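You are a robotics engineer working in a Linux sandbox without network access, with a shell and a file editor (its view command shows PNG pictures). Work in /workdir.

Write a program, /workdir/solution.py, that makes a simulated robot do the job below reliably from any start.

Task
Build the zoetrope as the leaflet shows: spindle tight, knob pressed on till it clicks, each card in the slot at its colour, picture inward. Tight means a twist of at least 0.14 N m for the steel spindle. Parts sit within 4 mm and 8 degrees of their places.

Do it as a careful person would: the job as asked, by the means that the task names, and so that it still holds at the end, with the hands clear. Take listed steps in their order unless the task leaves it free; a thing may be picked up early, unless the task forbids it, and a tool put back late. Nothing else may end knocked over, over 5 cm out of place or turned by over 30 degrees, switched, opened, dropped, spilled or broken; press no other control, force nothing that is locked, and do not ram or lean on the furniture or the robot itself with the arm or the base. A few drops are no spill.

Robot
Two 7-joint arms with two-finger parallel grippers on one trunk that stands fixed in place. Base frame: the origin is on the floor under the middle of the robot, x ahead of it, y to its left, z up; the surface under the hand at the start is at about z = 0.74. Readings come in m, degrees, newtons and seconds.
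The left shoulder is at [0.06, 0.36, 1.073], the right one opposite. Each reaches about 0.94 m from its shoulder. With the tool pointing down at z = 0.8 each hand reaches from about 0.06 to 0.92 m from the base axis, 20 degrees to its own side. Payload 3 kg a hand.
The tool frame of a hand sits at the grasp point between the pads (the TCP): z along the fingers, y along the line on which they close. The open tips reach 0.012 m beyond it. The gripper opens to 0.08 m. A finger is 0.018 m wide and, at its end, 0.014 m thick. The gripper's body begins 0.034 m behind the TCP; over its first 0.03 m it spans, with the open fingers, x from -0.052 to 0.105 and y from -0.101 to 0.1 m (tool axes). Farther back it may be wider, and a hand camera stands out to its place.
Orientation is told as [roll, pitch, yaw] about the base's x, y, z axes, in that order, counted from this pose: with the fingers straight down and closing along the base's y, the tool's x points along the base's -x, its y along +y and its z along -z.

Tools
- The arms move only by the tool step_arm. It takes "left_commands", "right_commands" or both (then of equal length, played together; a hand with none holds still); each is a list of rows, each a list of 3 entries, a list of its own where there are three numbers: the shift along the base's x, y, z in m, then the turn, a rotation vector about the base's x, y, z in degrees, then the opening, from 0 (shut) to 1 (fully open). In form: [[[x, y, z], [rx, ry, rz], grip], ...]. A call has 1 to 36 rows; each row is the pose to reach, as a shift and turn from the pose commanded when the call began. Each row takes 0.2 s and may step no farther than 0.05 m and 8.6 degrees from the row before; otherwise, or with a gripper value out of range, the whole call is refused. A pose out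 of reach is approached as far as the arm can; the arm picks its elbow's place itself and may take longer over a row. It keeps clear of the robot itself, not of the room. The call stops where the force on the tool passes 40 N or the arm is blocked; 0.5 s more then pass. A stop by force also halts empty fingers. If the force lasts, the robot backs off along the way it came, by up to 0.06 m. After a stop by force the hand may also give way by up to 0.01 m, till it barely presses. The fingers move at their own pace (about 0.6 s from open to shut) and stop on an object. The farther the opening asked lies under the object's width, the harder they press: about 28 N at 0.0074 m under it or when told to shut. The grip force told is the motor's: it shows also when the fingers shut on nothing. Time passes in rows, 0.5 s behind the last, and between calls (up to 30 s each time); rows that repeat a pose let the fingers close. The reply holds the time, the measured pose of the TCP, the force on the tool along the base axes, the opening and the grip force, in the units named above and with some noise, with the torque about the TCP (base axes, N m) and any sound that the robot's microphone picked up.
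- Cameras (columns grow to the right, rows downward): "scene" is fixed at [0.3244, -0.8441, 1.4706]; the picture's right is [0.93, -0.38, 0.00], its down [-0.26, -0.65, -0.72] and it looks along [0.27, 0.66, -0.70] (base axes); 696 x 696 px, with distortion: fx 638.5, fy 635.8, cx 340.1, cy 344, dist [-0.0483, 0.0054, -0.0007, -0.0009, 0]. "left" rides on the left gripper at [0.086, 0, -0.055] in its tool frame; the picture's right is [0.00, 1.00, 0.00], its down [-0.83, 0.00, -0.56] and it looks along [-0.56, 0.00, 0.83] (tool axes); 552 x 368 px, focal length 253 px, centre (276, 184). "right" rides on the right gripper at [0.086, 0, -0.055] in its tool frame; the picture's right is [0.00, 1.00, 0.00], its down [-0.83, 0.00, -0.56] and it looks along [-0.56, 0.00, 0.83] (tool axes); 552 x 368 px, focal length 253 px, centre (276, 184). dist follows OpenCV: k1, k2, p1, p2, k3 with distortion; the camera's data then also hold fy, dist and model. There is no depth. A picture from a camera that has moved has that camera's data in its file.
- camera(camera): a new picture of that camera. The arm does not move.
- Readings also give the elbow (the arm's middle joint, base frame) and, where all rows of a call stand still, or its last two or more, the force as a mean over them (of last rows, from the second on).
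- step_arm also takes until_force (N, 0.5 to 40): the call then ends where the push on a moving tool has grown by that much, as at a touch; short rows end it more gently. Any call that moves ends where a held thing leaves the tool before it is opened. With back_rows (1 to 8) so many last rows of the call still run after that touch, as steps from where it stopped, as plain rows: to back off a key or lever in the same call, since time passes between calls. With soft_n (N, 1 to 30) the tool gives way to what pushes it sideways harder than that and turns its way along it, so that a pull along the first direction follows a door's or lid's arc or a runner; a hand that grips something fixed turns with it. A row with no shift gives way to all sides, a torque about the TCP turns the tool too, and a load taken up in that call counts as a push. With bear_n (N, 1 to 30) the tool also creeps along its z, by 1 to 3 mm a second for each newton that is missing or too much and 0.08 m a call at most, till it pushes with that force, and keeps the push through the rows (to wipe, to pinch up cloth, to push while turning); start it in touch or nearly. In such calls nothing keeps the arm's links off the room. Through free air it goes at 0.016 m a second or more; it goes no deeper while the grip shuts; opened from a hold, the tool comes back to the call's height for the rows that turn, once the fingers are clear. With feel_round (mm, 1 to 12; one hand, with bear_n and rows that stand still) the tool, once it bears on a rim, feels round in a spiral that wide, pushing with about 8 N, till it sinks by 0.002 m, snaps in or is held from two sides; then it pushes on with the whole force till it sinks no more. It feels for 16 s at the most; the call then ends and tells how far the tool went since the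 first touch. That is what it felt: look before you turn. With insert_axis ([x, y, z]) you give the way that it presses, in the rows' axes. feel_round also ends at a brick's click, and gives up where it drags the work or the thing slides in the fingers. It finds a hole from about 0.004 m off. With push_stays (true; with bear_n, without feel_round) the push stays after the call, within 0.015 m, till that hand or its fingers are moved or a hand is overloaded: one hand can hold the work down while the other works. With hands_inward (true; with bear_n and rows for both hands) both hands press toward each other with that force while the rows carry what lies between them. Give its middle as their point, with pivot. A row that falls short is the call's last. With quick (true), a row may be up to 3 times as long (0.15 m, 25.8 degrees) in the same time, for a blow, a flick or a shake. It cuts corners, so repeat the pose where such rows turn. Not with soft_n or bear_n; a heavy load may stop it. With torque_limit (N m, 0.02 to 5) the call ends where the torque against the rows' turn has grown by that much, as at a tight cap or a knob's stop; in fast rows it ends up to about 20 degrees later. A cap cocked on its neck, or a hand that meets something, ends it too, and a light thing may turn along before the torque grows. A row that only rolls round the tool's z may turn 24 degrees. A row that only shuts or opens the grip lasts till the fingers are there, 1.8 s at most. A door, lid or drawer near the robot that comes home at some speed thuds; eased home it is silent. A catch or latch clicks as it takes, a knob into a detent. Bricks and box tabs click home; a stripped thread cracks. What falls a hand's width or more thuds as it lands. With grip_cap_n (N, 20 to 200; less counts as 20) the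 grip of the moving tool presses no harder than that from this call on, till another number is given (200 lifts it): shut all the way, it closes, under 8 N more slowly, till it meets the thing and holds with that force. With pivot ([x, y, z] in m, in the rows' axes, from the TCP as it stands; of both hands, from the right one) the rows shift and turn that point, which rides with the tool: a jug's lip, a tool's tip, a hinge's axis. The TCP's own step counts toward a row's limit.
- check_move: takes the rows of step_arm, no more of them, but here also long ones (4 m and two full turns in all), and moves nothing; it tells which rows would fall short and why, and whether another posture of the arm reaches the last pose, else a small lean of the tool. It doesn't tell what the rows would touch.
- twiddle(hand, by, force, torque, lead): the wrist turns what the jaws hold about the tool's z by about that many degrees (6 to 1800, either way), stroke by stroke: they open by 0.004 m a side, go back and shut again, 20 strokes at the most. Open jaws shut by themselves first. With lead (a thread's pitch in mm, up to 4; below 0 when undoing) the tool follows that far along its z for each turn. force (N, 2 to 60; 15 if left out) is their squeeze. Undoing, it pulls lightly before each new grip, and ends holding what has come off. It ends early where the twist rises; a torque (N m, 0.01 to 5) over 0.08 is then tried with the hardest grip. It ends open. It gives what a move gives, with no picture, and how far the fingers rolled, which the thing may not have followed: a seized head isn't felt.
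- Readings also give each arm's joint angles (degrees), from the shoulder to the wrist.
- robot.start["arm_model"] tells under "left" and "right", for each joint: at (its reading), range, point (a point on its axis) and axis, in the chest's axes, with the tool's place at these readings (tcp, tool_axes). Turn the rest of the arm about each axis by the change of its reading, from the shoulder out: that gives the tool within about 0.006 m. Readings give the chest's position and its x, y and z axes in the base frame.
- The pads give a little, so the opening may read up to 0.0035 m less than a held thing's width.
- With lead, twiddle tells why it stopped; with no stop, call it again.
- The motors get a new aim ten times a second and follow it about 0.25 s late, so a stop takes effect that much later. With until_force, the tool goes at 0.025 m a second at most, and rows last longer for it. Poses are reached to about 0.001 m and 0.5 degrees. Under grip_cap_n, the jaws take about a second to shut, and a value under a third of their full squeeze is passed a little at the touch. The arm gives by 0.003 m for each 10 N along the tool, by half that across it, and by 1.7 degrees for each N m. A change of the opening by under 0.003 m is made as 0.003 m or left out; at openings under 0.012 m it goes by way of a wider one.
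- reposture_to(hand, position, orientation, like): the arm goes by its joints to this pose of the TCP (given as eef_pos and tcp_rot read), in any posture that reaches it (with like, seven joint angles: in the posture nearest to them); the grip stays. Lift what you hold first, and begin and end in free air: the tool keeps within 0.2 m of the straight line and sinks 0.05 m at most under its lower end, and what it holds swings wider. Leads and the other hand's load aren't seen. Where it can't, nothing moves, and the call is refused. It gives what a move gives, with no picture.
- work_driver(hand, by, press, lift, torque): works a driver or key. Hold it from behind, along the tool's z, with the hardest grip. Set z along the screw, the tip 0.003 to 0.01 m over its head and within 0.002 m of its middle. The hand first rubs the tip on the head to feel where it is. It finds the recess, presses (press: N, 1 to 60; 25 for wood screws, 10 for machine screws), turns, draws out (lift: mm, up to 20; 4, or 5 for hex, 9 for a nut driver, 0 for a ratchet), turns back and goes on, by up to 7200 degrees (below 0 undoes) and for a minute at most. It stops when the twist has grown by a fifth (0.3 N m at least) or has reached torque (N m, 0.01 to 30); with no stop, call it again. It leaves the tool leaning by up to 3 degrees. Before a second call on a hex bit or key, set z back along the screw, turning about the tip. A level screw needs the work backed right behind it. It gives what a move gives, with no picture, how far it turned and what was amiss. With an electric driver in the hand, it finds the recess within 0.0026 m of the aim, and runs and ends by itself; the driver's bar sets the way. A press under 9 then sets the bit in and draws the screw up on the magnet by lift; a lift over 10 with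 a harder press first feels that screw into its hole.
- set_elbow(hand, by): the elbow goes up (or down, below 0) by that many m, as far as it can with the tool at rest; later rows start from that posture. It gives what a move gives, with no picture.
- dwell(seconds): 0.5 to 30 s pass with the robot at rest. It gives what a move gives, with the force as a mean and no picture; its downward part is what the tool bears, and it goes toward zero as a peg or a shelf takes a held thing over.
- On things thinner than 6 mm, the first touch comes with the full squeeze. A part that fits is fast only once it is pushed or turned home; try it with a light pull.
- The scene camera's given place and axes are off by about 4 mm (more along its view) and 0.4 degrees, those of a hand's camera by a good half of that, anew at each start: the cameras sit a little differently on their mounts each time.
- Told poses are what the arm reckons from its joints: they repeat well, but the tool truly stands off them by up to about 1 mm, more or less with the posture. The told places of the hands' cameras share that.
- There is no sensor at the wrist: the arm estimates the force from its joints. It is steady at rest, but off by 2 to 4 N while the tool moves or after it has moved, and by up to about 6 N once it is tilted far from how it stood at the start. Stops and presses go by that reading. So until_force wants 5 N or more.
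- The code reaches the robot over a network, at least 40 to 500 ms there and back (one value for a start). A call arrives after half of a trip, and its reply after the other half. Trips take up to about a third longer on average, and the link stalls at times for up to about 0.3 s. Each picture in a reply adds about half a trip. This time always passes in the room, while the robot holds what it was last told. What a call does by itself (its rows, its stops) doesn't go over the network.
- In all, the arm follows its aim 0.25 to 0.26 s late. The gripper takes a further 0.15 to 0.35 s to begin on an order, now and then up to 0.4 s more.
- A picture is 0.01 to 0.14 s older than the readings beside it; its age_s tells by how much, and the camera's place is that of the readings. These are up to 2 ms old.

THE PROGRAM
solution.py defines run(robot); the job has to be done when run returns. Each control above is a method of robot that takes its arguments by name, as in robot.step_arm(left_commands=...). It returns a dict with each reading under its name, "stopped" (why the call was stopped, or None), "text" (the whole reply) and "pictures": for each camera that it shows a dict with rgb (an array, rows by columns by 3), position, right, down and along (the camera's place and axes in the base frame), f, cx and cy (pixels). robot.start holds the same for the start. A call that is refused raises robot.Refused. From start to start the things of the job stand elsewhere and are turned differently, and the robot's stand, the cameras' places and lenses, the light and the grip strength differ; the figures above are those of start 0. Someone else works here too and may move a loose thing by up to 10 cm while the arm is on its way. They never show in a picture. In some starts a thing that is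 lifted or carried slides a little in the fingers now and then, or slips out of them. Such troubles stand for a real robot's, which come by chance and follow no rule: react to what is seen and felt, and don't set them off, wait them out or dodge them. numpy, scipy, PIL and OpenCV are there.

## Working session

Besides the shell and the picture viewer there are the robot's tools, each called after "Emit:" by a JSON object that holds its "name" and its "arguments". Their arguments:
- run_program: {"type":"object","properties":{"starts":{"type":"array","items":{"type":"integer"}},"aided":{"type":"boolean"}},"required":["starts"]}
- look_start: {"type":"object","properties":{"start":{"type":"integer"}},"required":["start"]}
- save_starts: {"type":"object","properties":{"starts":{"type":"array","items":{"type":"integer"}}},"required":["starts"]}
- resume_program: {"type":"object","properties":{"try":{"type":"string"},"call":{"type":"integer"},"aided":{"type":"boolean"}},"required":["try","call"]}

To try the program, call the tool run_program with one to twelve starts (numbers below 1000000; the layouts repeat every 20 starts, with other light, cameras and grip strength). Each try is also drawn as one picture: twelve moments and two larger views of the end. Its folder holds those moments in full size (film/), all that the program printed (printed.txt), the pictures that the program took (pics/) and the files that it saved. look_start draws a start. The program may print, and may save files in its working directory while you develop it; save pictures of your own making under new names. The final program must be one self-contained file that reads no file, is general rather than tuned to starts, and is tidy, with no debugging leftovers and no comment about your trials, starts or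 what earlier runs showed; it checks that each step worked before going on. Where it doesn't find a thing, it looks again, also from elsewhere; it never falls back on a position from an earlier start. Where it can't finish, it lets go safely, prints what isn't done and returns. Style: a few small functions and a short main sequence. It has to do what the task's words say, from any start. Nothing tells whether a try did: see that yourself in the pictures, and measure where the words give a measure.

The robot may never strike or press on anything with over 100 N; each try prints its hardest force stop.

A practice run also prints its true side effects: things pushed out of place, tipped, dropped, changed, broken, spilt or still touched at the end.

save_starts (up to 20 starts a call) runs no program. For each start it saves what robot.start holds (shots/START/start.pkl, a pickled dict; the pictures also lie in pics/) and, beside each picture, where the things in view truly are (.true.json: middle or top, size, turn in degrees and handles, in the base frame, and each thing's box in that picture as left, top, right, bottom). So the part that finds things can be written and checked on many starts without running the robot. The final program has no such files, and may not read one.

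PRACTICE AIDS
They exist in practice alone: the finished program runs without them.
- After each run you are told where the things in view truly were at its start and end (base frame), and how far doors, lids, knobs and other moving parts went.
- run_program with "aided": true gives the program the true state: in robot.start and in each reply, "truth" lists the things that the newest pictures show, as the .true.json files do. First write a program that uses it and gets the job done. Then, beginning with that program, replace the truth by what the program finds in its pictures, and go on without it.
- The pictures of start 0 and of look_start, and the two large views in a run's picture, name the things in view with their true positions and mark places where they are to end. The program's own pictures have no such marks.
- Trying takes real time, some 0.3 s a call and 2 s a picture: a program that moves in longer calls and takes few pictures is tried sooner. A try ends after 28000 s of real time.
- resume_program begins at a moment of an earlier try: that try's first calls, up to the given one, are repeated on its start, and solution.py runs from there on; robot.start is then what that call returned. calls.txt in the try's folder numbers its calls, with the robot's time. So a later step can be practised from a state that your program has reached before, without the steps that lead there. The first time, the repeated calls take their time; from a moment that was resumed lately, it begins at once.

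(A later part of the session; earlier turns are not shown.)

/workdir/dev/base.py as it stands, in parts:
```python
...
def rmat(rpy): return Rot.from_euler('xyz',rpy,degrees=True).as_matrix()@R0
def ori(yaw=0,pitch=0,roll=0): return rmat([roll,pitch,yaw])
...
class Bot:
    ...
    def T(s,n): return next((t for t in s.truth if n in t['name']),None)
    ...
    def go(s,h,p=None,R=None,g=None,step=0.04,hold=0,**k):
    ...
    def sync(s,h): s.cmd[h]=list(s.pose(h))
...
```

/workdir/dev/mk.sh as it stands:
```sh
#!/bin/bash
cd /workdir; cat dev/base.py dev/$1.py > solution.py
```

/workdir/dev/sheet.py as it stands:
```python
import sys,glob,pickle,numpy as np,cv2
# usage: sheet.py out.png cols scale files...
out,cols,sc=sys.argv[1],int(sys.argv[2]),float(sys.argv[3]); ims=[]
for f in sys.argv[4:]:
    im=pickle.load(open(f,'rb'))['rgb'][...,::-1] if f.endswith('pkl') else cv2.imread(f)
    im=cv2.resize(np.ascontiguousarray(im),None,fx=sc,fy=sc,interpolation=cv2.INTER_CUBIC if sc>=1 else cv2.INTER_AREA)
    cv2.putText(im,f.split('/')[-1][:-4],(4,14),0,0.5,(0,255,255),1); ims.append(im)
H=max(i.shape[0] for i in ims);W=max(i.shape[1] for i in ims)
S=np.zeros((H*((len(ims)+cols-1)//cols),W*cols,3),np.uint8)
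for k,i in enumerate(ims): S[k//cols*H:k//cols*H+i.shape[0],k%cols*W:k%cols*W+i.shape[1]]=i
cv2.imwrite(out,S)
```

View /workdir/v/a.png

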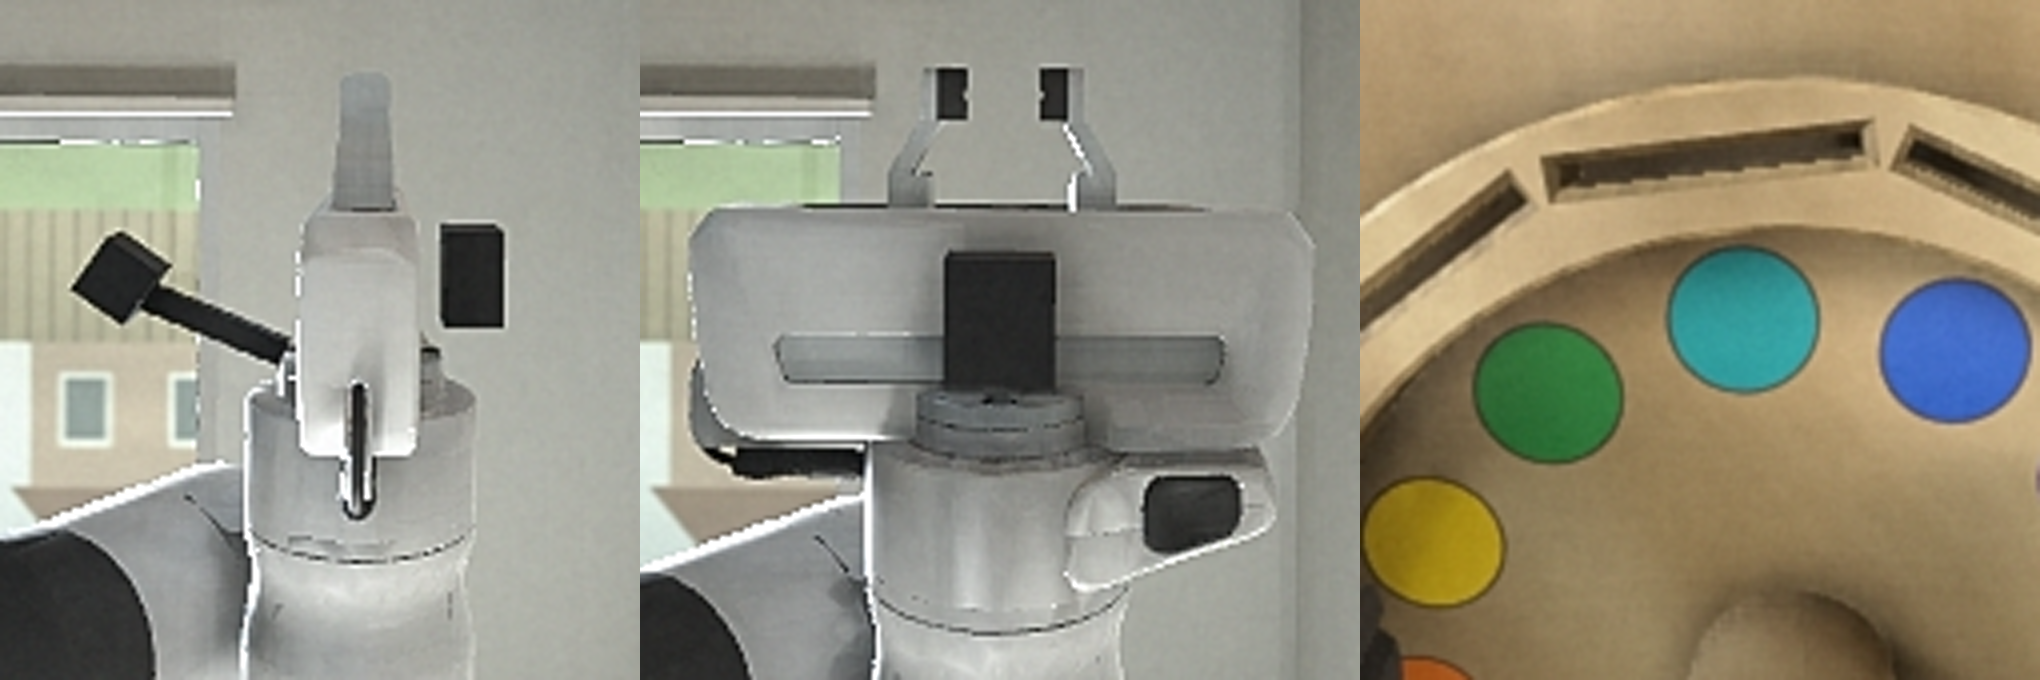

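```bash
cd /workdir
python3 - <<'EOF'
import pickle,numpy as np,sys
sys.path.insert(0,'dev')
from base import *
for s in range(20):
    d=pickle.load(open(f'shots/{s}/start.pkl','rb'))
    o=[]
    for h in('left','right'):
        c=d['pictures'][h]; R=rmat(d[h+'_tcp_rot'])
        o.append((R.T@(c['position']-np.array(d[h+'_eef_pos']))*1000).round(1).tolist()+(R.T@c['along']).round(3).tolist()+[c['f'],c['cx'],c['cy'],c.get('dist'),c['rgb'].shape[:2]])
    print(s,*o)
ims=[pickle.load(open(f'shots/{s}/start.pkl','rb'))['pictures']['right']['rgb'][...,::-1] for s in range(20)]
cv2.imwrite('v/a.png',cv2.resize(np.vstack([np.hstack(ims[4*i:4*i+4]) for i in range(5)]),None,fx=0.85,fy=0.85,interpolation=cv2.INTER_AREA))
EOF
```

```text
0 [84.7, 1.4, -54.5, -0.563, -0.001, 0.827, 253.3, 276.0, 184.0, None, (368, 552)] [85.6, 0.2, -54.3, -0.562, -0.001, 0.827, 253.3, 276.0, 184.0, None, (368, 552)]
1 [86.3, 0.4, -54.5, -0.561, 0.0, 0.828, 253.3, 276.0, 184.0, None, (368, 552)] [85.6, 0.2, -54.7, -0.562, 0.001, 0.828, 253.3, 276.0, 184.0, None, (368, 552)]
2 [85.4, 1.2, -54.6, -0.561, -0.001, 0.828, 253.3, 276.0, 184.0, None, (368, 552)] [85.7, 0.3, -54.5, -0.562, -0.0, 0.827, 253.3, 276.0, 184.0, None, (368, 552)]
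3 [84.4, 0.7, -54.3, -0.564, 0.0, 0.826, 253.3, 276.0, 184.0, None, (368, 552)] [85.6, -0.1, -55.0, -0.563, 0.001, 0.826, 253.3, 276.0, 184.0, None, (368, 552)]
4 [85.4, 1.2, -54.7, -0.563, 0.0, 0.826, 253.3, 276.0, 184.0, None, (368, 552)] [85.8, 0.1, -54.8, -0.562, 0.0, 0.827, 253.3, 276.0, 184.0, None, (368, 552)]
5 [84.5, 0.8, -54.4, -0.563, 0.003, 0.827, 253.3, 276.0, 184.0, None, (368, 552)] [85.6, 0.0, -54.5, -0.563, 0.002, 0.826, 253.3, 276.0, 184.0, None, (368, 552)]
6 [86.4, -1.0, -54.9, -0.563, -0.0, 0.826, 253.3, 276.0, 184.0, None, (368, 552)] [85.6, -0.3, -54.5, -0.562, 0.0, 0.827, 253.3, 276.0, 184.0, None, (368, 552)]
7 [84.5, -1.2, -54.8, -0.561, 0.0, 0.828, 253.3, 276.0, 184.0, None, (368, 552)] [85.6, -0.0, -54.6, -0.561, 0.0, 0.828, 253.3, 276.0, 184.0, None, (368, 552)]
8 [84.5, -0.9, -54.5, -0.564, -0.0, 0.826, 253.3, 276.0, 184.0, None, (368, 552)] [85.4, 0.1, -54.8, -0.562, -0.0, 0.827, 253.3, 276.0, 184.0, None, (368, 552)]
9 [85.3, 1.1, -54.6, -0.561, -0.001, 0.828, 253.3, 276.0, 184.0, None, (368, 552)] [85.9, 0.3, -54.4, -0.562, -0.001, 0.827, 253.3, 276.0, 184.0, None, (368, 552)]
10 [85.5, 1.0, -54.8, -0.564, -0.0, 0.826, 253.3, 276.0, 184.0, None, (368, 552)] [85.5, 0.1, -54.7, -0.563, -0.001, 0.826, 253.3, 276.0, 184.0, None, (368, 552)]
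11 [85.2, 1.4, -54.8, -0.56, -0.001, 0.829, 253.3, 276.0, 184.0, None, (368, 552)] [85.6, -0.1, -54.5, -0.561, -0.001, 0.828, 253.3, 276.0, 184.0, None, (368, 552)]
12 [84.5, 0.0, -54.9, -0.562, 0.001, 0.827, 253.3, 276.0, 184.0, None, (368, 552)] [85.6, 0.2, -54.8, -0.562, 0.001, 0.827, 253.3, 276.0, 184.0, None, (368, 552)]
13 [86.2, -1.3, -54.5, -0.563, 0.001, 0.827, 253.3, 276.0, 184.0, None, (368, 552)] [85.6, -0.2, -54.7, -0.562, 0.0, 0.827, 253.3, 276.0, 184.0, None, (368, 552)]
14 [87.2, -0.7, -54.7, -0.563, -0.001, 0.827, 253.3, 276.0, 184.0, None, (368, 552)] [85.8, 0.1, -54.7, -0.562, -0.0, 0.827, 253.3, 276.0, 184.0, None, (368, 552)]
15 [86.9, -0.3, -54.3, -0.564, -0.001, 0.826, 253.3, 276.0, 184.0, None, (368, 552)] [85.6, 0.0, -54.8, -0.562, -0.001, 0.827, 253.3, 276.0, 184.0, None, (368, 552)]
16 [84.6, 0.8, -54.6, -0.563, 0.001, 0.826, 253.3, 276.0, 184.0, None, (368, 552)] [85.5, 0.3, -54.6, -0.563, 0.001, 0.826, 253.3, 276.0, 184.0, None, (368, 552)]
17 [85.6, -1.4, -54.5, -0.562, -0.0, 0.827, 253.3, 276.0, 184.0, None, (368, 552)] [85.8, 0.1, -54.6, -0.562, -0.001, 0.827, 253.3, 276.0, 184.0, None, (368, 552)]
18 [84.4, -1.2, -54.5, -0.562, 0.001, 0.827, 253.3, 276.0, 184.0, None, (368, 552)] [85.3, 0.0, -54.5, -0.562, 0.002, 0.827, 253.3, 276.0, 184.0, None, (368, 552)]
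19 [84.8, 0.3, -54.6, -0.562, 0.001, 0.827, 253.3, 276.0, 184.0, None, (368, 552)] [85.8, 0.0, -54.7, -0.561, 0.001, 0.828, 253.3, 276.0, 184.0, None, (368, 552)]
```

View /workdir/v/a.png

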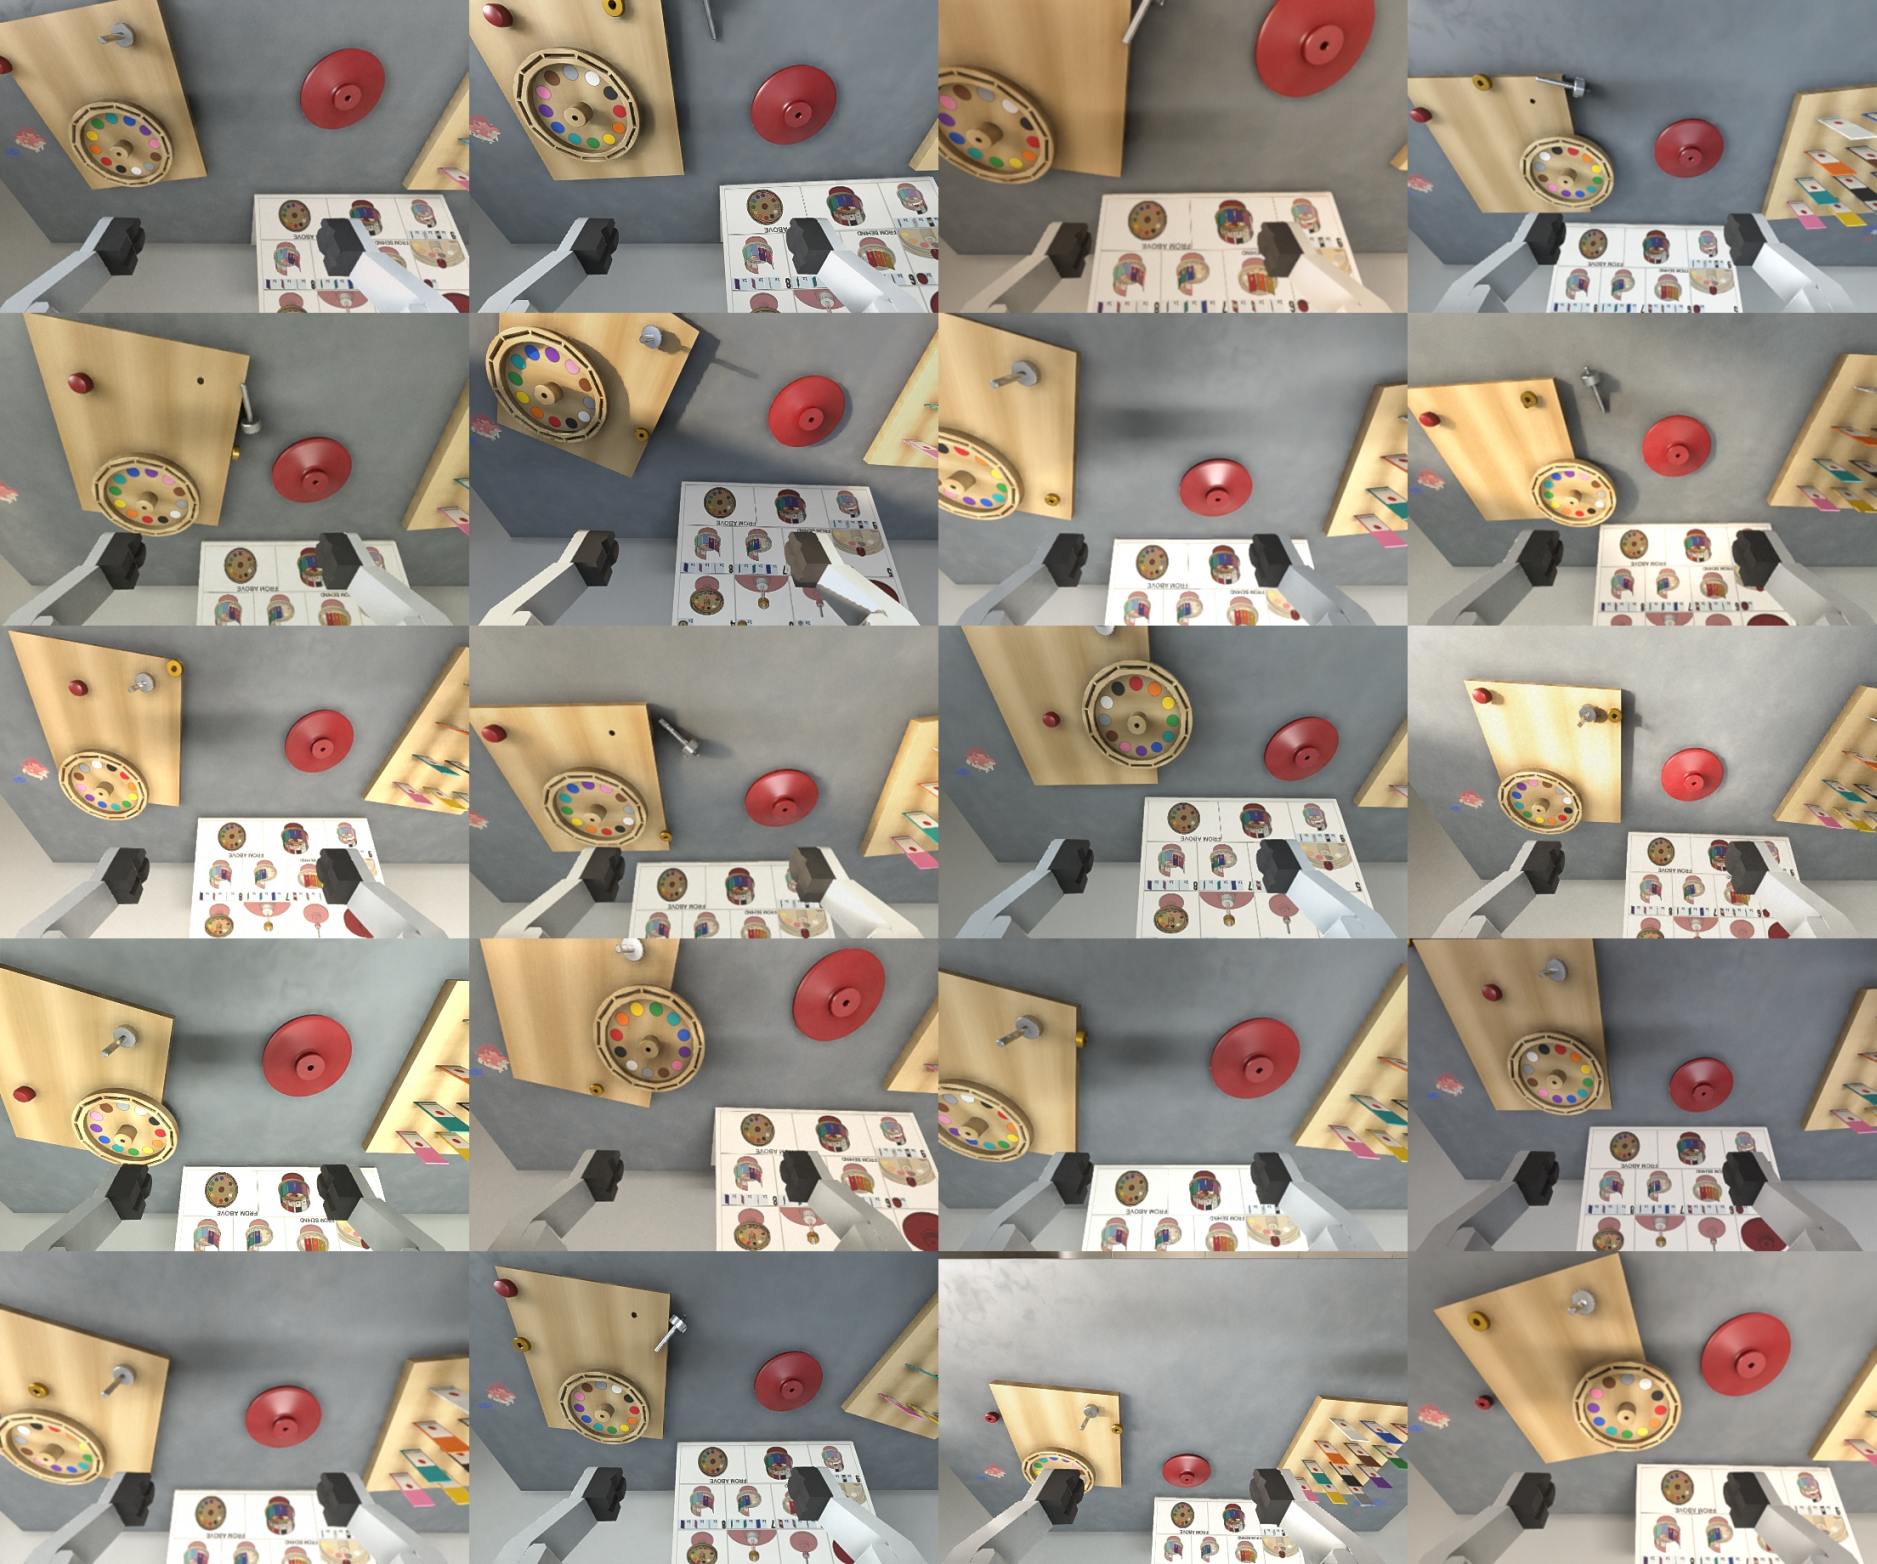

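```bash
cd /workdir; python3 - <<'EOF'
import pickle,numpy as np,sys,glob
sys.path.insert(0,'dev')
from base import *
for f in sorted(glob.glob('runs/004_start0/*.pkl')):
    c=pickle.load(open(f,'rb')); h=c['cam']; d=c['read']; R=rmat(d[h+'_tcp_rot'])
    Rc=np.array([c['right'],c['down'],c['along']]).T
    print(f[16:].ljust(32),(R.T@(c['position']-np.array(d[h+'_eef_pos']))*1000).round(2),(R.T@c['along']).round(4),(R.T@c['right']).round(4),c['age_s'])
EOF
```

```text
p000_right_foot_top.pkl          [ 85.79   0.7  -54.78] [-0.563  -0.0019  0.8264] [0.0002 1.     0.0024] 0.022
p001_right_foot.pkl              [ 85.7    0.21 -54.65] [-0.5619 -0.0005  0.8272] [0.0012 1.     0.0015] 0.041
p002_right_dish_top.pkl          [ 84.98   0.61 -54.05] [-0.56   -0.0017  0.8284] [0.0012 1.     0.0029] 0.036
p003_right_dish.pkl              [ 85.62   0.55 -55.  ] [-0.5614 -0.0001  0.8274] [0.0008 1.     0.0006] 0.025
p004_right_dish_near.pkl         [ 85.75   0.31 -54.49] [-0.5628 -0.0019  0.8265] [0.001  1.     0.0028] 0.034
p005_right_spindle.pkl           [ 85.52   0.05 -54.5 ] [-0.5628 -0.0006  0.8265] [0.0023 1.     0.0022] 0.036
p006_right_spindle_grasp.pkl     [ 85.82   0.21 -54.3 ] [-0.5627  0.      0.8266] [0.0009 1.     0.0006] 0.034
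p007_right_ring.pkl              [ 85.62   0.65 -54.4 ] [-0.5624  0.0001  0.8268] [0.0025 1.     0.0015] 0.035
p008_right_knob.pkl              [ 85.62   0.1  -54.6 ] [-0.5628 -0.0009  0.8267] [0.0006 1.     0.0014] 0.037
p009_left_hand_side.pkl          [ 86.32   0.73 -55.8 ] [-0.5633  0.0017  0.8263] [ 0.0012  1.     -0.0012] 0.022
p010_left_hand_front.pkl         [ 86.35   0.6  -55.66] [-0.5631  0.0019  0.8264] [ 0.0007  1.     -0.0018] 0.012
p011_right_closed.pkl            [ 85.73   0.19 -54.45] [-0.5617 -0.0001  0.8273] [0.0022 1.     0.0016] 0.037
p012_left_rack.pkl               [ 85.11   1.09 -54.65] [-0.5634  0.0002  0.8263] [0.0019 1.     0.001 ] 0.022
p013_left_rack2.pkl              [ 84.79   1.19 -54.34] [-0.5614  0.0004  0.8275] [0.0027 1.     0.0012] 0.021
p014_left_card90.pkl             [ 84.3   -0.9  -54.55] [-0.5608  0.0003  0.828 ] [0.0011 1.     0.0005] 0.032
p015_left_card-90.pkl            [ 86.99   0.65 -54.5 ] [-0.5642  0.0012  0.8256] [ 0.0008  1.     -0.0009] 0.024
```

```bash
cd /workdir; cat > dev/e2.py <<'EOF'
def run(robot):
    b=Bot(robot)
    C=lambda n:np.array(b.T(n)['centre'])
    def look(h,P,d,R,tag):
        b.sync(h); b.look(h,P,d,R,tag); 
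    b.go('left',[0.4,0.45,1.05],ori())
    dish=C('dish')
    for yaw,pitch,d in[(0,10,0.2),(0,-15,0.2),(45,0,0.18),(90,0,0.18),(90,25,0.17),(135,0,0.2),(45,0,0.25),(-45,0,0.18),(-90,0,0.18),(-90,25,0.17),(-45,-25,0.22),(0,0,0.3)]:
        look('right',C('dish'),d,Rot.from_euler('z',yaw,degrees=True).as_matrix()@ori(0,pitch),f'dish{yaw}_{pitch}')
    b.go('right',[0.5,-0.3,1.0],ori())
    sp=C('spindle')
    for yaw,pitch,d in[(0,-30,0.17),(90,-30,0.17),(90,0,0.15)]:
        look('right',sp,d,Rot.from_euler('z',yaw,degrees=True).as_matrix()@ori(0,pitch),f'sp{yaw}_{pitch}')
    b.go('right',[0.5,-0.3,0.95],ori())
    for yaw,pitch,d in[(0,-30,0.15),(60,-30,0.15),(60,10,0.13)]:
        look('right',C('foot'),d,Rot.from_euler('z',yaw,degrees=True).as_matrix()@ori(0,pitch),f'foot{yaw}_{pitch}')
    b.go('right',[0.5,-0.4,0.95],ori())
    for yaw,pitch,d in[(0,-25,0.14),(0,20,0.12)]:
        look('right',[0.54,-0.54,0.765],d,Rot.from_euler('z',yaw,degrees=True).as_matrix()@ori(0,pitch),f'knob{yaw}_{pitch}')
    b.go('right',[0.4,-0.55,1.05],ori())
    b.sync('left');b.go('left',[0.55,0.0,1.0],ori(-45))
    for yaw,pitch,d in[(-45,0,0.2),(-90,0,0.2),(-90,-25,0.2),(-135,0,0.2),(-45,-20,0.25),(0,0,0.2)]:
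        look('left',C('dish'),d,Rot.from_euler('z',yaw,degrees=True).as_matrix()@ori(0,pitch),f'dish{yaw}_{pitch}')
EOF
dev/mk.sh e2
```

```text
(no output)
```

Emit:
{"name": "run_program", "arguments": {"starts": [19], "aided": true}}

```text
start 19: the program ran to its end; ended at 90 s after 58 calls; force stops 0; side effects: none; picture: runs/005_start19/film.png
truly, at the start (base frame, m): zoetrope foot middle [0.586, 0.007, 0.757], turned 94.0 degrees; brass bearing ring middle [0.528, -0.361, 0.763], turned 22.0 degrees; red zoetrope card middle [0.546, 0.401, 0.788], turned -91.0 degrees; orange zoetrope card middle [0.61, 0.256, 0.788], turned -91.0 degrees; yellow zoetrope card middle [0.743, 0.326, 0.788], turned -91.0 degrees; green zoetrope card middle [0.612, 0.4, 0.788], turned -91.0 degrees; teal zoetrope card middle [0.676, 0.255, 0.788], turned -91.0 degrees; blue zoetrope card middle [0.545, 0.329, 0.788], turned -91.0 degrees; purple zoetrope card middle [0.678, 0.399, 0.788], turned -91.0 degrees; pink zoetrope card middle [0.742, 0.254, 0.788], turned -91.0 degrees; brown zoetrope card middle [0.611, 0.328, 0.788], turned -91.0 degrees; grey zoetrope card middle [0.744, 0.398, 0.788], turned -91.0 degrees; white zoetrope card middle [0.544, 0.257, 0.788], turned -91.0 degrees; black zoetrope card middle [0.677, 0.327, 0.788], turned -91.0 degrees; slotted zoetrope dish middle [0.668, -0.173, 0.773], turned -2.0 degrees; steel spindle middle [0.505, -0.22, 0.786], turned -76.0 degrees
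truly, at the end (base frame, m): zoetrope foot middle [0.586, 0.007, 0.757], turned 94.0 degrees; brass bearing ring middle [0.528, -0.361, 0.763], turned 22.0 degrees; red zoetrope card middle [0.546, 0.401, 0.788], turned -91.0 degrees; orange zoetrope card middle [0.61, 0.256, 0.788], turned -91.0 degrees; yellow zoetrope card middle [0.743, 0.326, 0.788], turned -91.0 degrees; green zoetrope card middle [0.612, 0.4, 0.788], turned -91.0 degrees; teal zoetrope card middle [0.676, 0.255, 0.788], turned -91.0 degrees; blue zoetrope card middle [0.545, 0.329, 0.788], turned -91.0 degrees; purple zoetrope card middle [0.678, 0.399, 0.788], turned -91.0 degrees; pink zoetrope card middle [0.742, 0.254, 0.788], turned -91.0 degrees; brown zoetrope card middle [0.611, 0.328, 0.788], turned -91.0 degrees; grey zoetrope card middle [0.744, 0.398, 0.788], turned -91.0 degrees; white zoetrope card middle [0.544, 0.257, 0.788], turned -91.0 degrees; black zoetrope card middle [0.677, 0.327, 0.788], turned -91.0 degrees; slotted zoetrope dish middle [0.668, -0.173, 0.773], turned -2.0 degrees; steel spindle middle [0.505, -0.22, 0.786], turned -76.0 degrees
```

```bash
cd /workdir; cat > dev/vis0.py <<'EOF'
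import pickle,glob,numpy as np,cv2
from scipy.optimize import least_squares
from scipy.spatial.transform import Rotation as Rot
np.set_printoptions(precision=4,suppress=True,linewidth=160)
R0=np.diag([-1.,1,-1])
def rmat(rpy): return Rot.from_euler('xyz',rpy,degrees=True).as_matrix()@R0
class V:
    def __init__(s,f):
        s.d=d=pickle.load(open(f,'rb')); s.name=f.split('/')[-1]; s.rgb=d['rgb'].astype(np.float32); s.p=np.array(d['position']); s.R=Rot.from_matrix(np.array([d['right'],d['down'],d['along']]).T).as_matrix(); s.f=d['f']; s.c=np.array([d['cx']-.5,d['cy']-.5])
        s.p0,s.R0=s.p.copy(),s.R.copy()
    def T(s,n): return next(t for t in s.d['truth'] if n in t['name'])
    def proj(s,P):
        q=(P-s.p)@s.R; return s.f*q[...,:2]/q[...,2:]+s.c
    def samp(s,uv):
        uv=uv.astype(np.float32); sh=uv.shape[:-1]; uv=uv.reshape(-1,sh[-1],2)
        return cv2.remap(s.rgb,uv[...,0],uv[...,1],cv2.INTER_CUBIC).reshape(*sh,3)
    def plane(s,o,ex,ey,half,res):
        a=np.arange(-half,half,res); P=o+a[None,:,None]*np.array(ex)+a[:,None,None]*np.array(ey)
        return np.clip(s.samp(s.proj(P)),0,255)
def dots(v,c,yaw,rd,z,rdot):
    out=[]
    for k in range(12):
        a=np.radians(yaw-30*k); o=np.array([c[0]+rd*np.cos(a),c[1]+rd*np.sin(a),z])
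        for span in(0.005,0.002,0.002):
            t=np.linspace(0,2*np.pi,48,endpoint=False); u=np.c_[np.cos(t),np.sin(t),0*t]; r=rdot+np.linspace(-span,span,41)
            I=v.samp(v.proj(o+r[None,:,None]*u[:,None]))
            g=np.linalg.norm(I[:,3:]-I[:,:-3],axis=2); 
            wood=I[:,-3:].mean(1,keepdims=True); dist=np.linalg.norm(I-wood,axis=2)
            thr=0.5*dist.max(1,keepdims=True); idx=40-np.argmax((dist>thr)[:,::-1],1); idx=np.clip(idx,0,39)
            d0,d1=dist[np.arange(48),idx],dist[np.arange(48),idx+1]
            rr=r[idx]+(r[1]-r[0])*np.clip((d0-thr[:,0])/(d0-d1+1e-6),0,1)
            f=least_squares(lambda x:(x[0]*u[:,0]+x[1]*u[:,1]+x[2]-rr)*1000,[0,0,rdot],loss='cauchy',f_scale=0.2)
            o=o+[f.x[0],f.x[1],0]
        out.append((o,f.x[2],np.median(abs(f.fun)),np.mean(abs(f.fun)<0.4)))
    return out
EOF
python3 - <<'EOF'
import sys; sys.path.insert(0,'dev')
from vis0 import *
v=V('runs/004_start0/p002_right_dish_top.pkl'); t=v.T('dish'); print(t)
a=v.plane(np.r_[t['centre'][:2],0.764],[1,0,0],[0,-1,0],0.1,0.00025)
b=v.plane(np.r_[t['centre'][:2],0.778],[1,0,0],[0,-1,0],0.1,0.00025)
cv2.imwrite('v/a.png',np.hstack([a,b])[...,::-1])
EOF
python3 dev/sheet.py v/b.png 4 0.9 runs/005_start19/p01[2-9]*.pkl
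```

```text
{'name': 'slotted zoetrope dish', 'centre': [0.7, -0.391, 0.773], 'size': [0.176, 0.176, 0.03], 'yaw': -143.0, 'tilt': 0, 'foot_top_z': [0.758, 0.788]}[ WARN:0@0.370] global loadsave.cpp:1063 imwrite_ Unsupported depth image for selected encoder is fallbacked to CV_8U.
```

View /workdir/v/a.png

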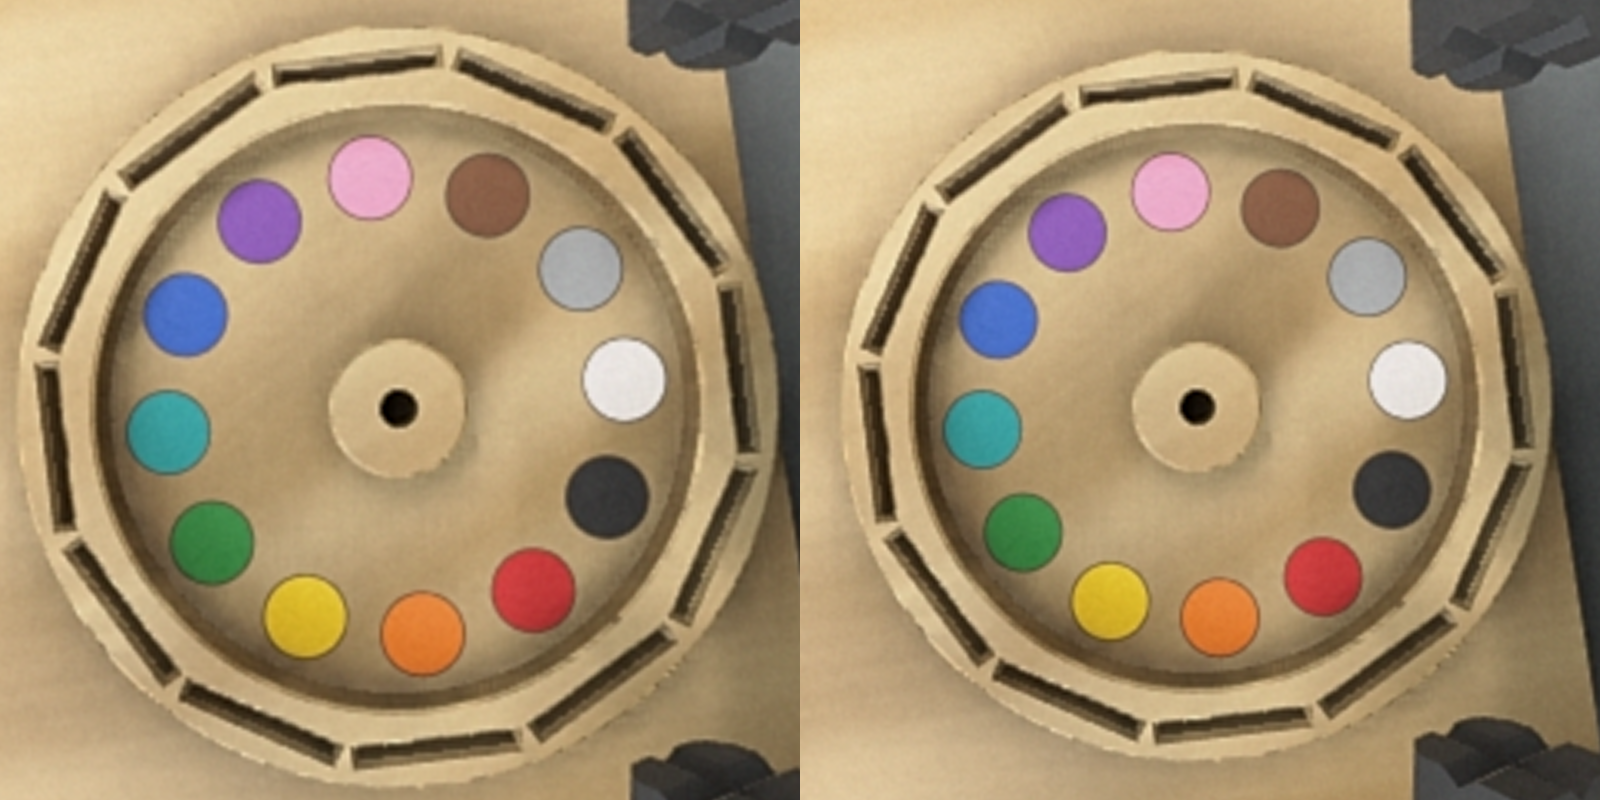

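View /workdir/v/b.png

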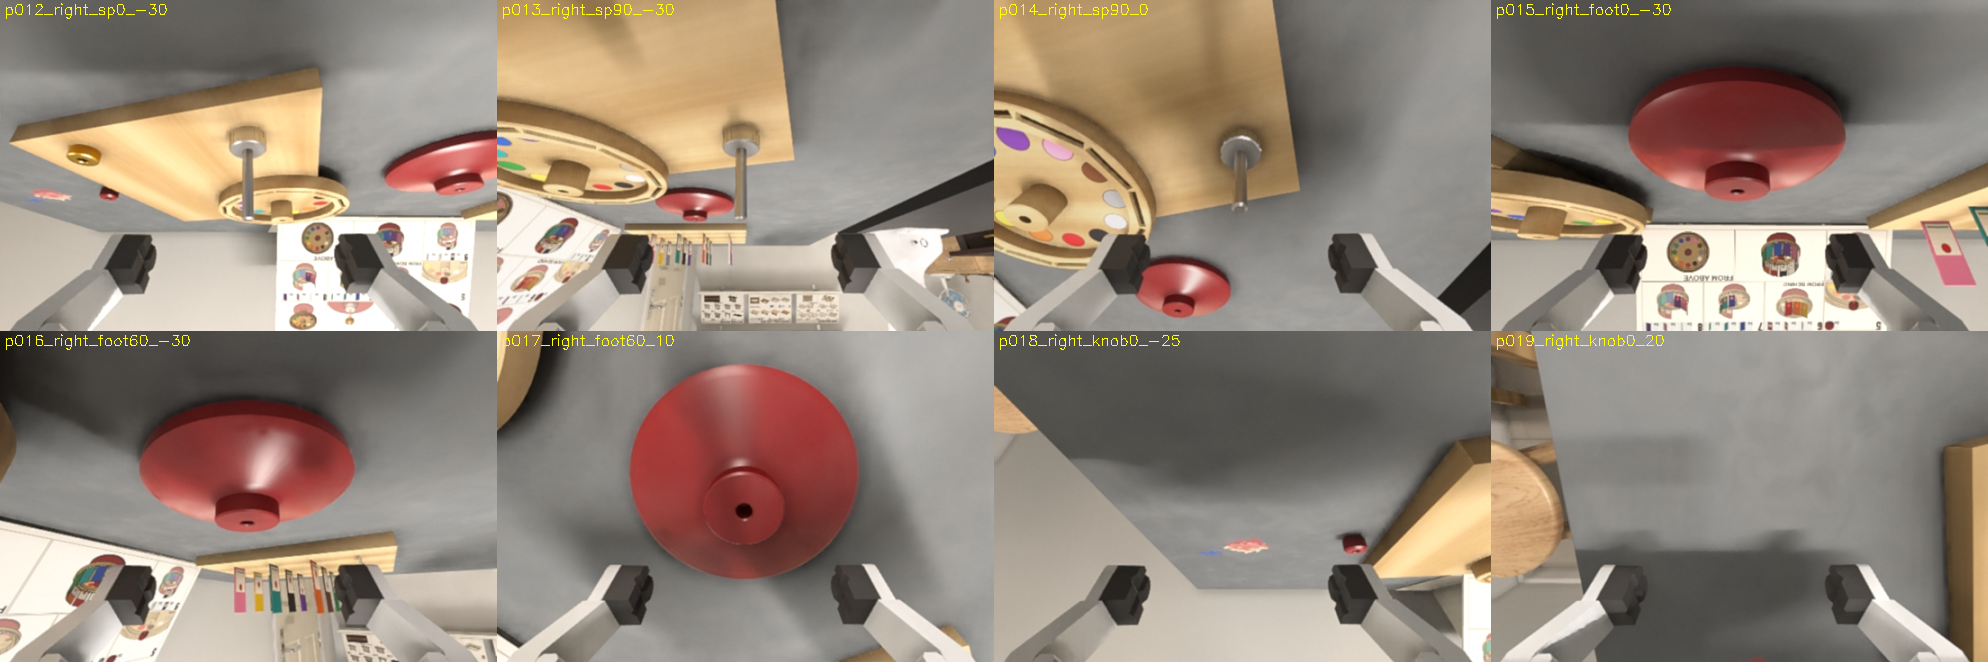

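```bash
cd /workdir; cat > dev/cal0.py <<'EOF'
import sys; sys.path.insert(0,'dev')
from vis0 import *
def obs(fs):
    O=[]
    for f in fs:
        v=V(f); t=v.T('dish'); D=dots(v,t['centre'],t['yaw']+90,0.0575,0.764,0.0105)
        ok=[k for k,d in enumerate(D) if d[3]>0.75 and abs(d[1]-0.0106)<0.001]
        O.append((v,ok,np.array([v.proj(D[k][0]) for k in ok]).reshape(-1,2),np.median([d[1] for d in D])))
    return O,t
def cal(O,t,mode,free_r=True,verbose=True):
    Rm=np.array([[0,1,0],[-0.8272,0,-0.5619],[-0.5619,0,0.8272]]).T; Rm=Rot.from_matrix(Rm).as_matrix(); pm=np.array([0.0856,0,-0.0546])
    def pose(v,x):
        if mode=='cam': p,R=v.p0,v.R0
        else:
            h=v.d['cam']; Rt=rmat(v.d['read'][h+'_tcp_rot']); p=np.array(v.d['read'][h+'_eef_pos'])+Rt@pm; R=Rt@Rm
            if mode=='mix': R=v.R0; p=np.array(v.d['read'][h+'_eef_pos'])+R@Rm.T@pm
        return p+R@x[:3]/1000,R@Rot.from_rotvec(x[3:6],degrees=True).as_matrix()
    def res(x,split=False):
        a=np.radians(t['yaw']+90+x[9]-30*np.arange(12)); r=0.0575+x[10]/1000*free_r
        P=np.c_[r*np.cos(a),r*np.sin(a),0*a]@Rot.from_rotvec([x[11],x[12],0],degrees=True).as_matrix().T+np.r_[t['centre'][:2],0.764]+x[6:9]/1000
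        o=[]
        for v,ok,uv,_ in O:
            v.p,v.R=pose(v,x); o.append((v.proj(P[ok])-uv))
        return o if split else np.concatenate(o).ravel()
    f=least_squares(res,np.zeros(13),loss='soft_l1',f_scale=0.3)
    print(mode,'cam',f.x[:3].round(2),f.x[3:6].round(2),'dish',f.x[6:].round(2),'rms',np.sqrt(np.mean(f.fun**2)).round(3))
    if verbose:
      for (v,ok,uv,rr),r in zip(O,res(f.x,True)): print('   ',v.name,len(ok),r.mean(0).round(2),r.std(0).round(2),round(rr*1000,2))
    return f.x
if __name__=='__main__':
  for h in('right','left'):
    O,t=obs(sorted(glob.glob(f'runs/005_start19/p*{h}_dish*.pkl')))
    cal(O,t,'tcp',verbose=False);cal(O,t,'mix',verbose=False);cal(O,t,'cam')
EOF
python3 dev/cal0.py
```

```text
tcp cam [ 0.91 -0.84  4.12] [0.02 0.22 0.01] dish [ 0.26  0.47 -1.45 -0.27 -1.54 -0.05  0.  ] rms 0.381
mix cam [ 1.01 -0.9   4.02] [0.03 0.19 0.1 ] dish [ 0.17  0.64 -1.53 -0.35 -1.5   0.02  0.07] rms 0.318
cam cam [ 1.43 -0.58  3.55] [0.05 0.09 0.22] dish [ 0.24  0.92 -0.82 -0.49 -1.54  0.09  0.05] rms 0.249
    p000_right_dish0_10.pkl 11 [-0.1   0.25] [0.23 0.12] 10.32
    p001_right_dish0_-15.pkl 9 [ 0.14 -0.3 ] [0.15 0.29] 10.41
    p002_right_dish45_0.pkl 11 [-0.05  0.05] [0.1  0.28] 10.4
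    p003_right_dish90_0.pkl 10 [ 0.13 -0.16] [0.22 0.22] 10.41
    p004_right_dish90_25.pkl 10 [-0.09  0.09] [0.19 0.1 ] 10.41
    p005_right_dish135_0.pkl 11 [-0.   -0.03] [0.32 0.11] 10.48
    p006_right_dish45_0.pkl 10 [ 0.11 -0.09] [0.13 0.21] 10.47
    p007_right_dish-45_0.pkl 11 [-0.07 -0.03] [0.24 0.09] 10.43
    p008_right_dish-90_0.pkl 11 [-0.11  0.16] [0.33 0.14] 10.4
    p009_right_dish-90_25.pkl 10 [ 0.08 -0.28] [0.17 0.23] 10.49
    p010_right_dish-45_-25.pkl 6 [-0.21  0.23] [0.37 0.11] 10.36
    p011_right_dish0_0.pkl 10 [-0.05  0.01] [0.09 0.2 ] 10.32
tcp cam [ -2.28   1.07 -16.09] [ 0.24 -0.09 -0.53] dish [-0.04 -0.24 -1.31  0.07  3.6   0.05 -0.01] rms 0.327
mix cam [ -2.68   1.18 -18.1 ] [ 0.33  0.01 -0.63] dish [-0.18 -0.21 -1.85  0.2   4.27  0.16  0.09] rms 0.318
cam cam [-2.07  0.37 -4.86] [ 0.23 -0.12 -0.38] dish [ 0.83  0.4  -1.47 -0.1   0.52  0.09  0.06] rms 0.215
    p020_left_dish-45_0.pkl 9 [-0.05 -0.05] [0.21 0.22] 10.38
    p021_left_dish-90_0.pkl 11 [-0.08  0.19] [0.24 0.22] 10.37
    p022_left_dish-90_-25.pkl 5 [-0.14  0.05] [0.08 0.08] 10.46
    p023_left_dish-135_0.pkl 10 [ 0.05 -0.23] [0.09 0.26] 10.38
    p024_left_dish-45_-20.pkl 4 [-0.08 -0.05] [0.23 0.16] 10.39
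    p025_left_dish0_0.pkl 11 [ 0.09 -0.01] [0.12 0.06] 10.35
```

```bash
cd /workdir; cat > dev/cal1.py <<'EOF'
import sys; sys.path.insert(0,'dev')
from vis0 import *
def run(fs,free):
    Vs=[V(f) for f in fs]; t=Vs[0].T('dish'); x=np.zeros(16)
    for it in range(3):
        def setv(x):
            for v in Vs: v.p=v.p0+v.R0@x[:3]/1000; v.R=v.R0@Rot.from_rotvec(x[3:6],degrees=True).as_matrix(); v.f=253.3+x[13]*('f' in free); v.c=np.array([275.5,183.5])+x[14:16]*('c' in free)
        setv(x); O=[]
        for v in Vs:
            D=dots(v,np.array(t['centre'])+x[6:9]/1000,t['yaw']+90+x[9],0.056,0.764+x[8]/1000,0.0103)
            ok=[k for k,d in enumerate(D) if d[3]>0.75 and abs(d[1]-0.0103)<0.001]
            O.append((v,ok,np.array([v.proj(D[k][0]) for k in ok]).reshape(-1,2),np.median([d[1] for d in D])))
        def res(x,split=False):
            setv(x); a=np.radians(t['yaw']+90+x[9]-30*np.arange(12)); r=0.056+x[10]/1000*('r' in free)
            P=np.c_[r*np.cos(a),r*np.sin(a),0*a]+np.r_[t['centre'][:2],0.764]+x[6:9]/1000
            o=[v.proj(P[ok])-uv for v,ok,uv,_ in O]
            return o if split else np.r_[np.concatenate(o).ravel(),x*1e-3]
        f=least_squares(res,x,loss='soft_l1',f_scale=0.3); x=f.x
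    print(free,'cam',x[:3].round(2),x[3:6].round(2),'dish',x[6:11].round(2),'f,c',x[13:].round(2),'rms',np.sqrt(np.mean(f.fun**2)).round(3),'rdot',np.mean([o[3] for o in O]).round(5))
    return x
if __name__=='__main__':
  for h in('right','left'):
    for free in('','r','f','c','rfc'): run(sorted(glob.glob(f'runs/005_start19/p*{h}_dish*.pkl')),free)
  run(sorted(glob.glob(f'runs/004_start0/p*right_dish*.pkl')),'')
EOF
python3 dev/cal1.py
```

```text
 cam [ 1.41 -0.61  3.39] [0.04 0.1  0.13] dish [ 0.23  0.93 -0.8  -0.4   0.  ] f,c [0. 0. 0.] rms 0.242 rdot 0.01024
r cam [ 1.41 -0.62  3.57] [0.03 0.1  0.14] dish [ 0.23  0.92 -0.79 -0.42 -0.06] f,c [0. 0. 0.] rms 0.248 rdot 0.01023
f cam [ 1.39 -0.64  3.42] [0.03 0.1  0.15] dish [ 0.24  0.93 -0.81 -0.43 -0.  ] f,c [-0.02  0.    0.  ] rms 0.246 rdot 0.01024
c cam [ 1.43 -0.61  3.39] [0.04 0.01 0.18] dish [ 0.24  0.93 -0.81 -0.46 -0.  ] f,c [-0.   -0.35 -0.01] rms 0.248 rdot 0.01024
rfc cam [ 1.42 -0.61  3.57] [0.08 0.01 0.13] dish [ 0.23  0.93 -0.79 -0.41  0.02] f,c [-0.32 -0.38 -0.21] rms 0.241 rdot 0.01024
 cam [-0.89  0.07  2.23] [ 0.17 -0.43 -0.14] dish [ 0.8   0.44 -1.16 -0.46  0.  ] f,c [0. 0. 0.] rms 0.204 rdot 0.01027
r cam [-0.87  0.22  0.9 ] [ 0.2  -0.44 -0.11] dish [ 0.8   0.44 -1.17 -0.5   0.34] f,c [0. 0. 0.] rms 0.215 rdot 0.01038
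f cam [-0.9   0.13  2.47] [ 0.19 -0.43 -0.14] dish [ 0.79  0.44 -1.19 -0.46  0.  ] f,c [-0.33  0.    0.  ] rms 0.206 rdot 0.01028
c cam [-0.78  0.    2.22] [-0.02 -0.2  -0.06] dish [ 0.8   0.43 -1.13 -0.53  0.  ] f,c [-0.    1.19  0.75] rms 0.188 rdot 0.01027
rfc cam [-1.28  0.18  0.58] [ 1.18 -0.04 -0.24] dish [ 0.8   0.42 -1.07 -0.32  1.96] f,c [-6.56  1.36 -4.55] rms 0.191 rdot 0.0106
 cam [309.84   0.08   2.61] [ 0.17 -0.21 -0.25] dish [ -2.9  307.62   0.52  -0.2    0.  ] f,c [0. 0. 0.] rms 0.19 rdot 0.01034
```

```bash
cd /workdir; python3 - <<'EOF' 2>/dev/null
import sys; sys.path.insert(0,'dev')
from vis0 import *
def L(n):
    v=V(glob.glob(f'runs/005_start19/p{n:03d}*')[0]); v.p=v.p0+v.R0@[0.00141,-0.00061,0.0034]; v.R=v.R0@Rot.from_rotvec([0.04,0.1,0.13],degrees=True).as_matrix(); return v
def over(v,c,circles,half,s):
    c=np.array(c); u0=v.proj(c+[0,0,np.mean([z for r,z in circles])]).astype(int)-half
    M=np.float32([[s,0,-s*u0[0]],[0,s,-s*u0[1]]]); im=cv2.warpAffine(v.d['rgb'],M,(2*half*s,2*half*s),flags=cv2.INTER_CUBIC)
    t=np.linspace(0,6.283,36)
    for r,z in circles:
        for p in (v.proj(c+np.c_[r*np.cos(t),r*np.sin(t),z+0*t])-u0)*s: cv2.circle(im,tuple(np.round(p).astype(int)),1,(0,255,0),-1)
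    return cv2.resize(im,(600,600))[::-1,::-1]
sp=[0.5053,-0.2193,0.7572]; S=[(0.014,0),(0.014,0.012),(0.004,0.012),(0.004,0.065),(0.003,0.066)]
ft=[0.5864,0.0077,0.7392]; F=[(0.065,0),(0.065,0.008),(0.02,0.022),(0.02,0.034),(0.0045,0.034)]
ds=[0.6682,-0.1721,0.7572]; D=[(0.088,0),(0.088,0.02),(0.070,0.02),(0.015,0.03),(0.015,0.005),(0.0043,0.03)]
a=[over(L(12),sp,S,60,5),over(L(13),sp,S,60,5),over(L(16),ft,F,150,2),over(L(17),ft,F,150,2),over(L(4),ds,D,150,2),over(L(1),ds,D,150,2)]
cv2.imwrite('v/a.png',np.vstack([np.hstack(a[:3]),np.hstack(a[3:])])[...,::-1])
# slot averaged over 12 sectors & views for several heights
out=[]
for z in(0.016,0.018,0.020,0.022):
    acc=[]
    for n in(0,2,3,4,5,7,8,9):
        v=L(n)
        for k in range(12):
            a=np.radians(-2.42+90-30*k); u=np.array([np.cos(a),np.sin(a),0]); w=np.array([-u[1],u[0],0])
            o=np.array(ds)+0.08*u+[0,0,z]; uv=v.proj(o)
            if 30<uv[1]<235: acc.append(v.plane(o,w,u,0.03,0.0001)[170:430])
    im=np.median(acc,0).astype(np.uint8).copy(); 
    for x in(100,300,500): cv2.line(im,(x,0),(x,30),(0,255,0))
    for y in(30,80,130,180,230): cv2.line(im,(0,y),(30,y),(0,255,0))
    out.append(im)
cv2.imwrite('v/b.png',np.vstack([np.hstack(out[:2]),np.hstack(out[2:])])[...,::-1])
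EOF
```

```text
(no output)
```

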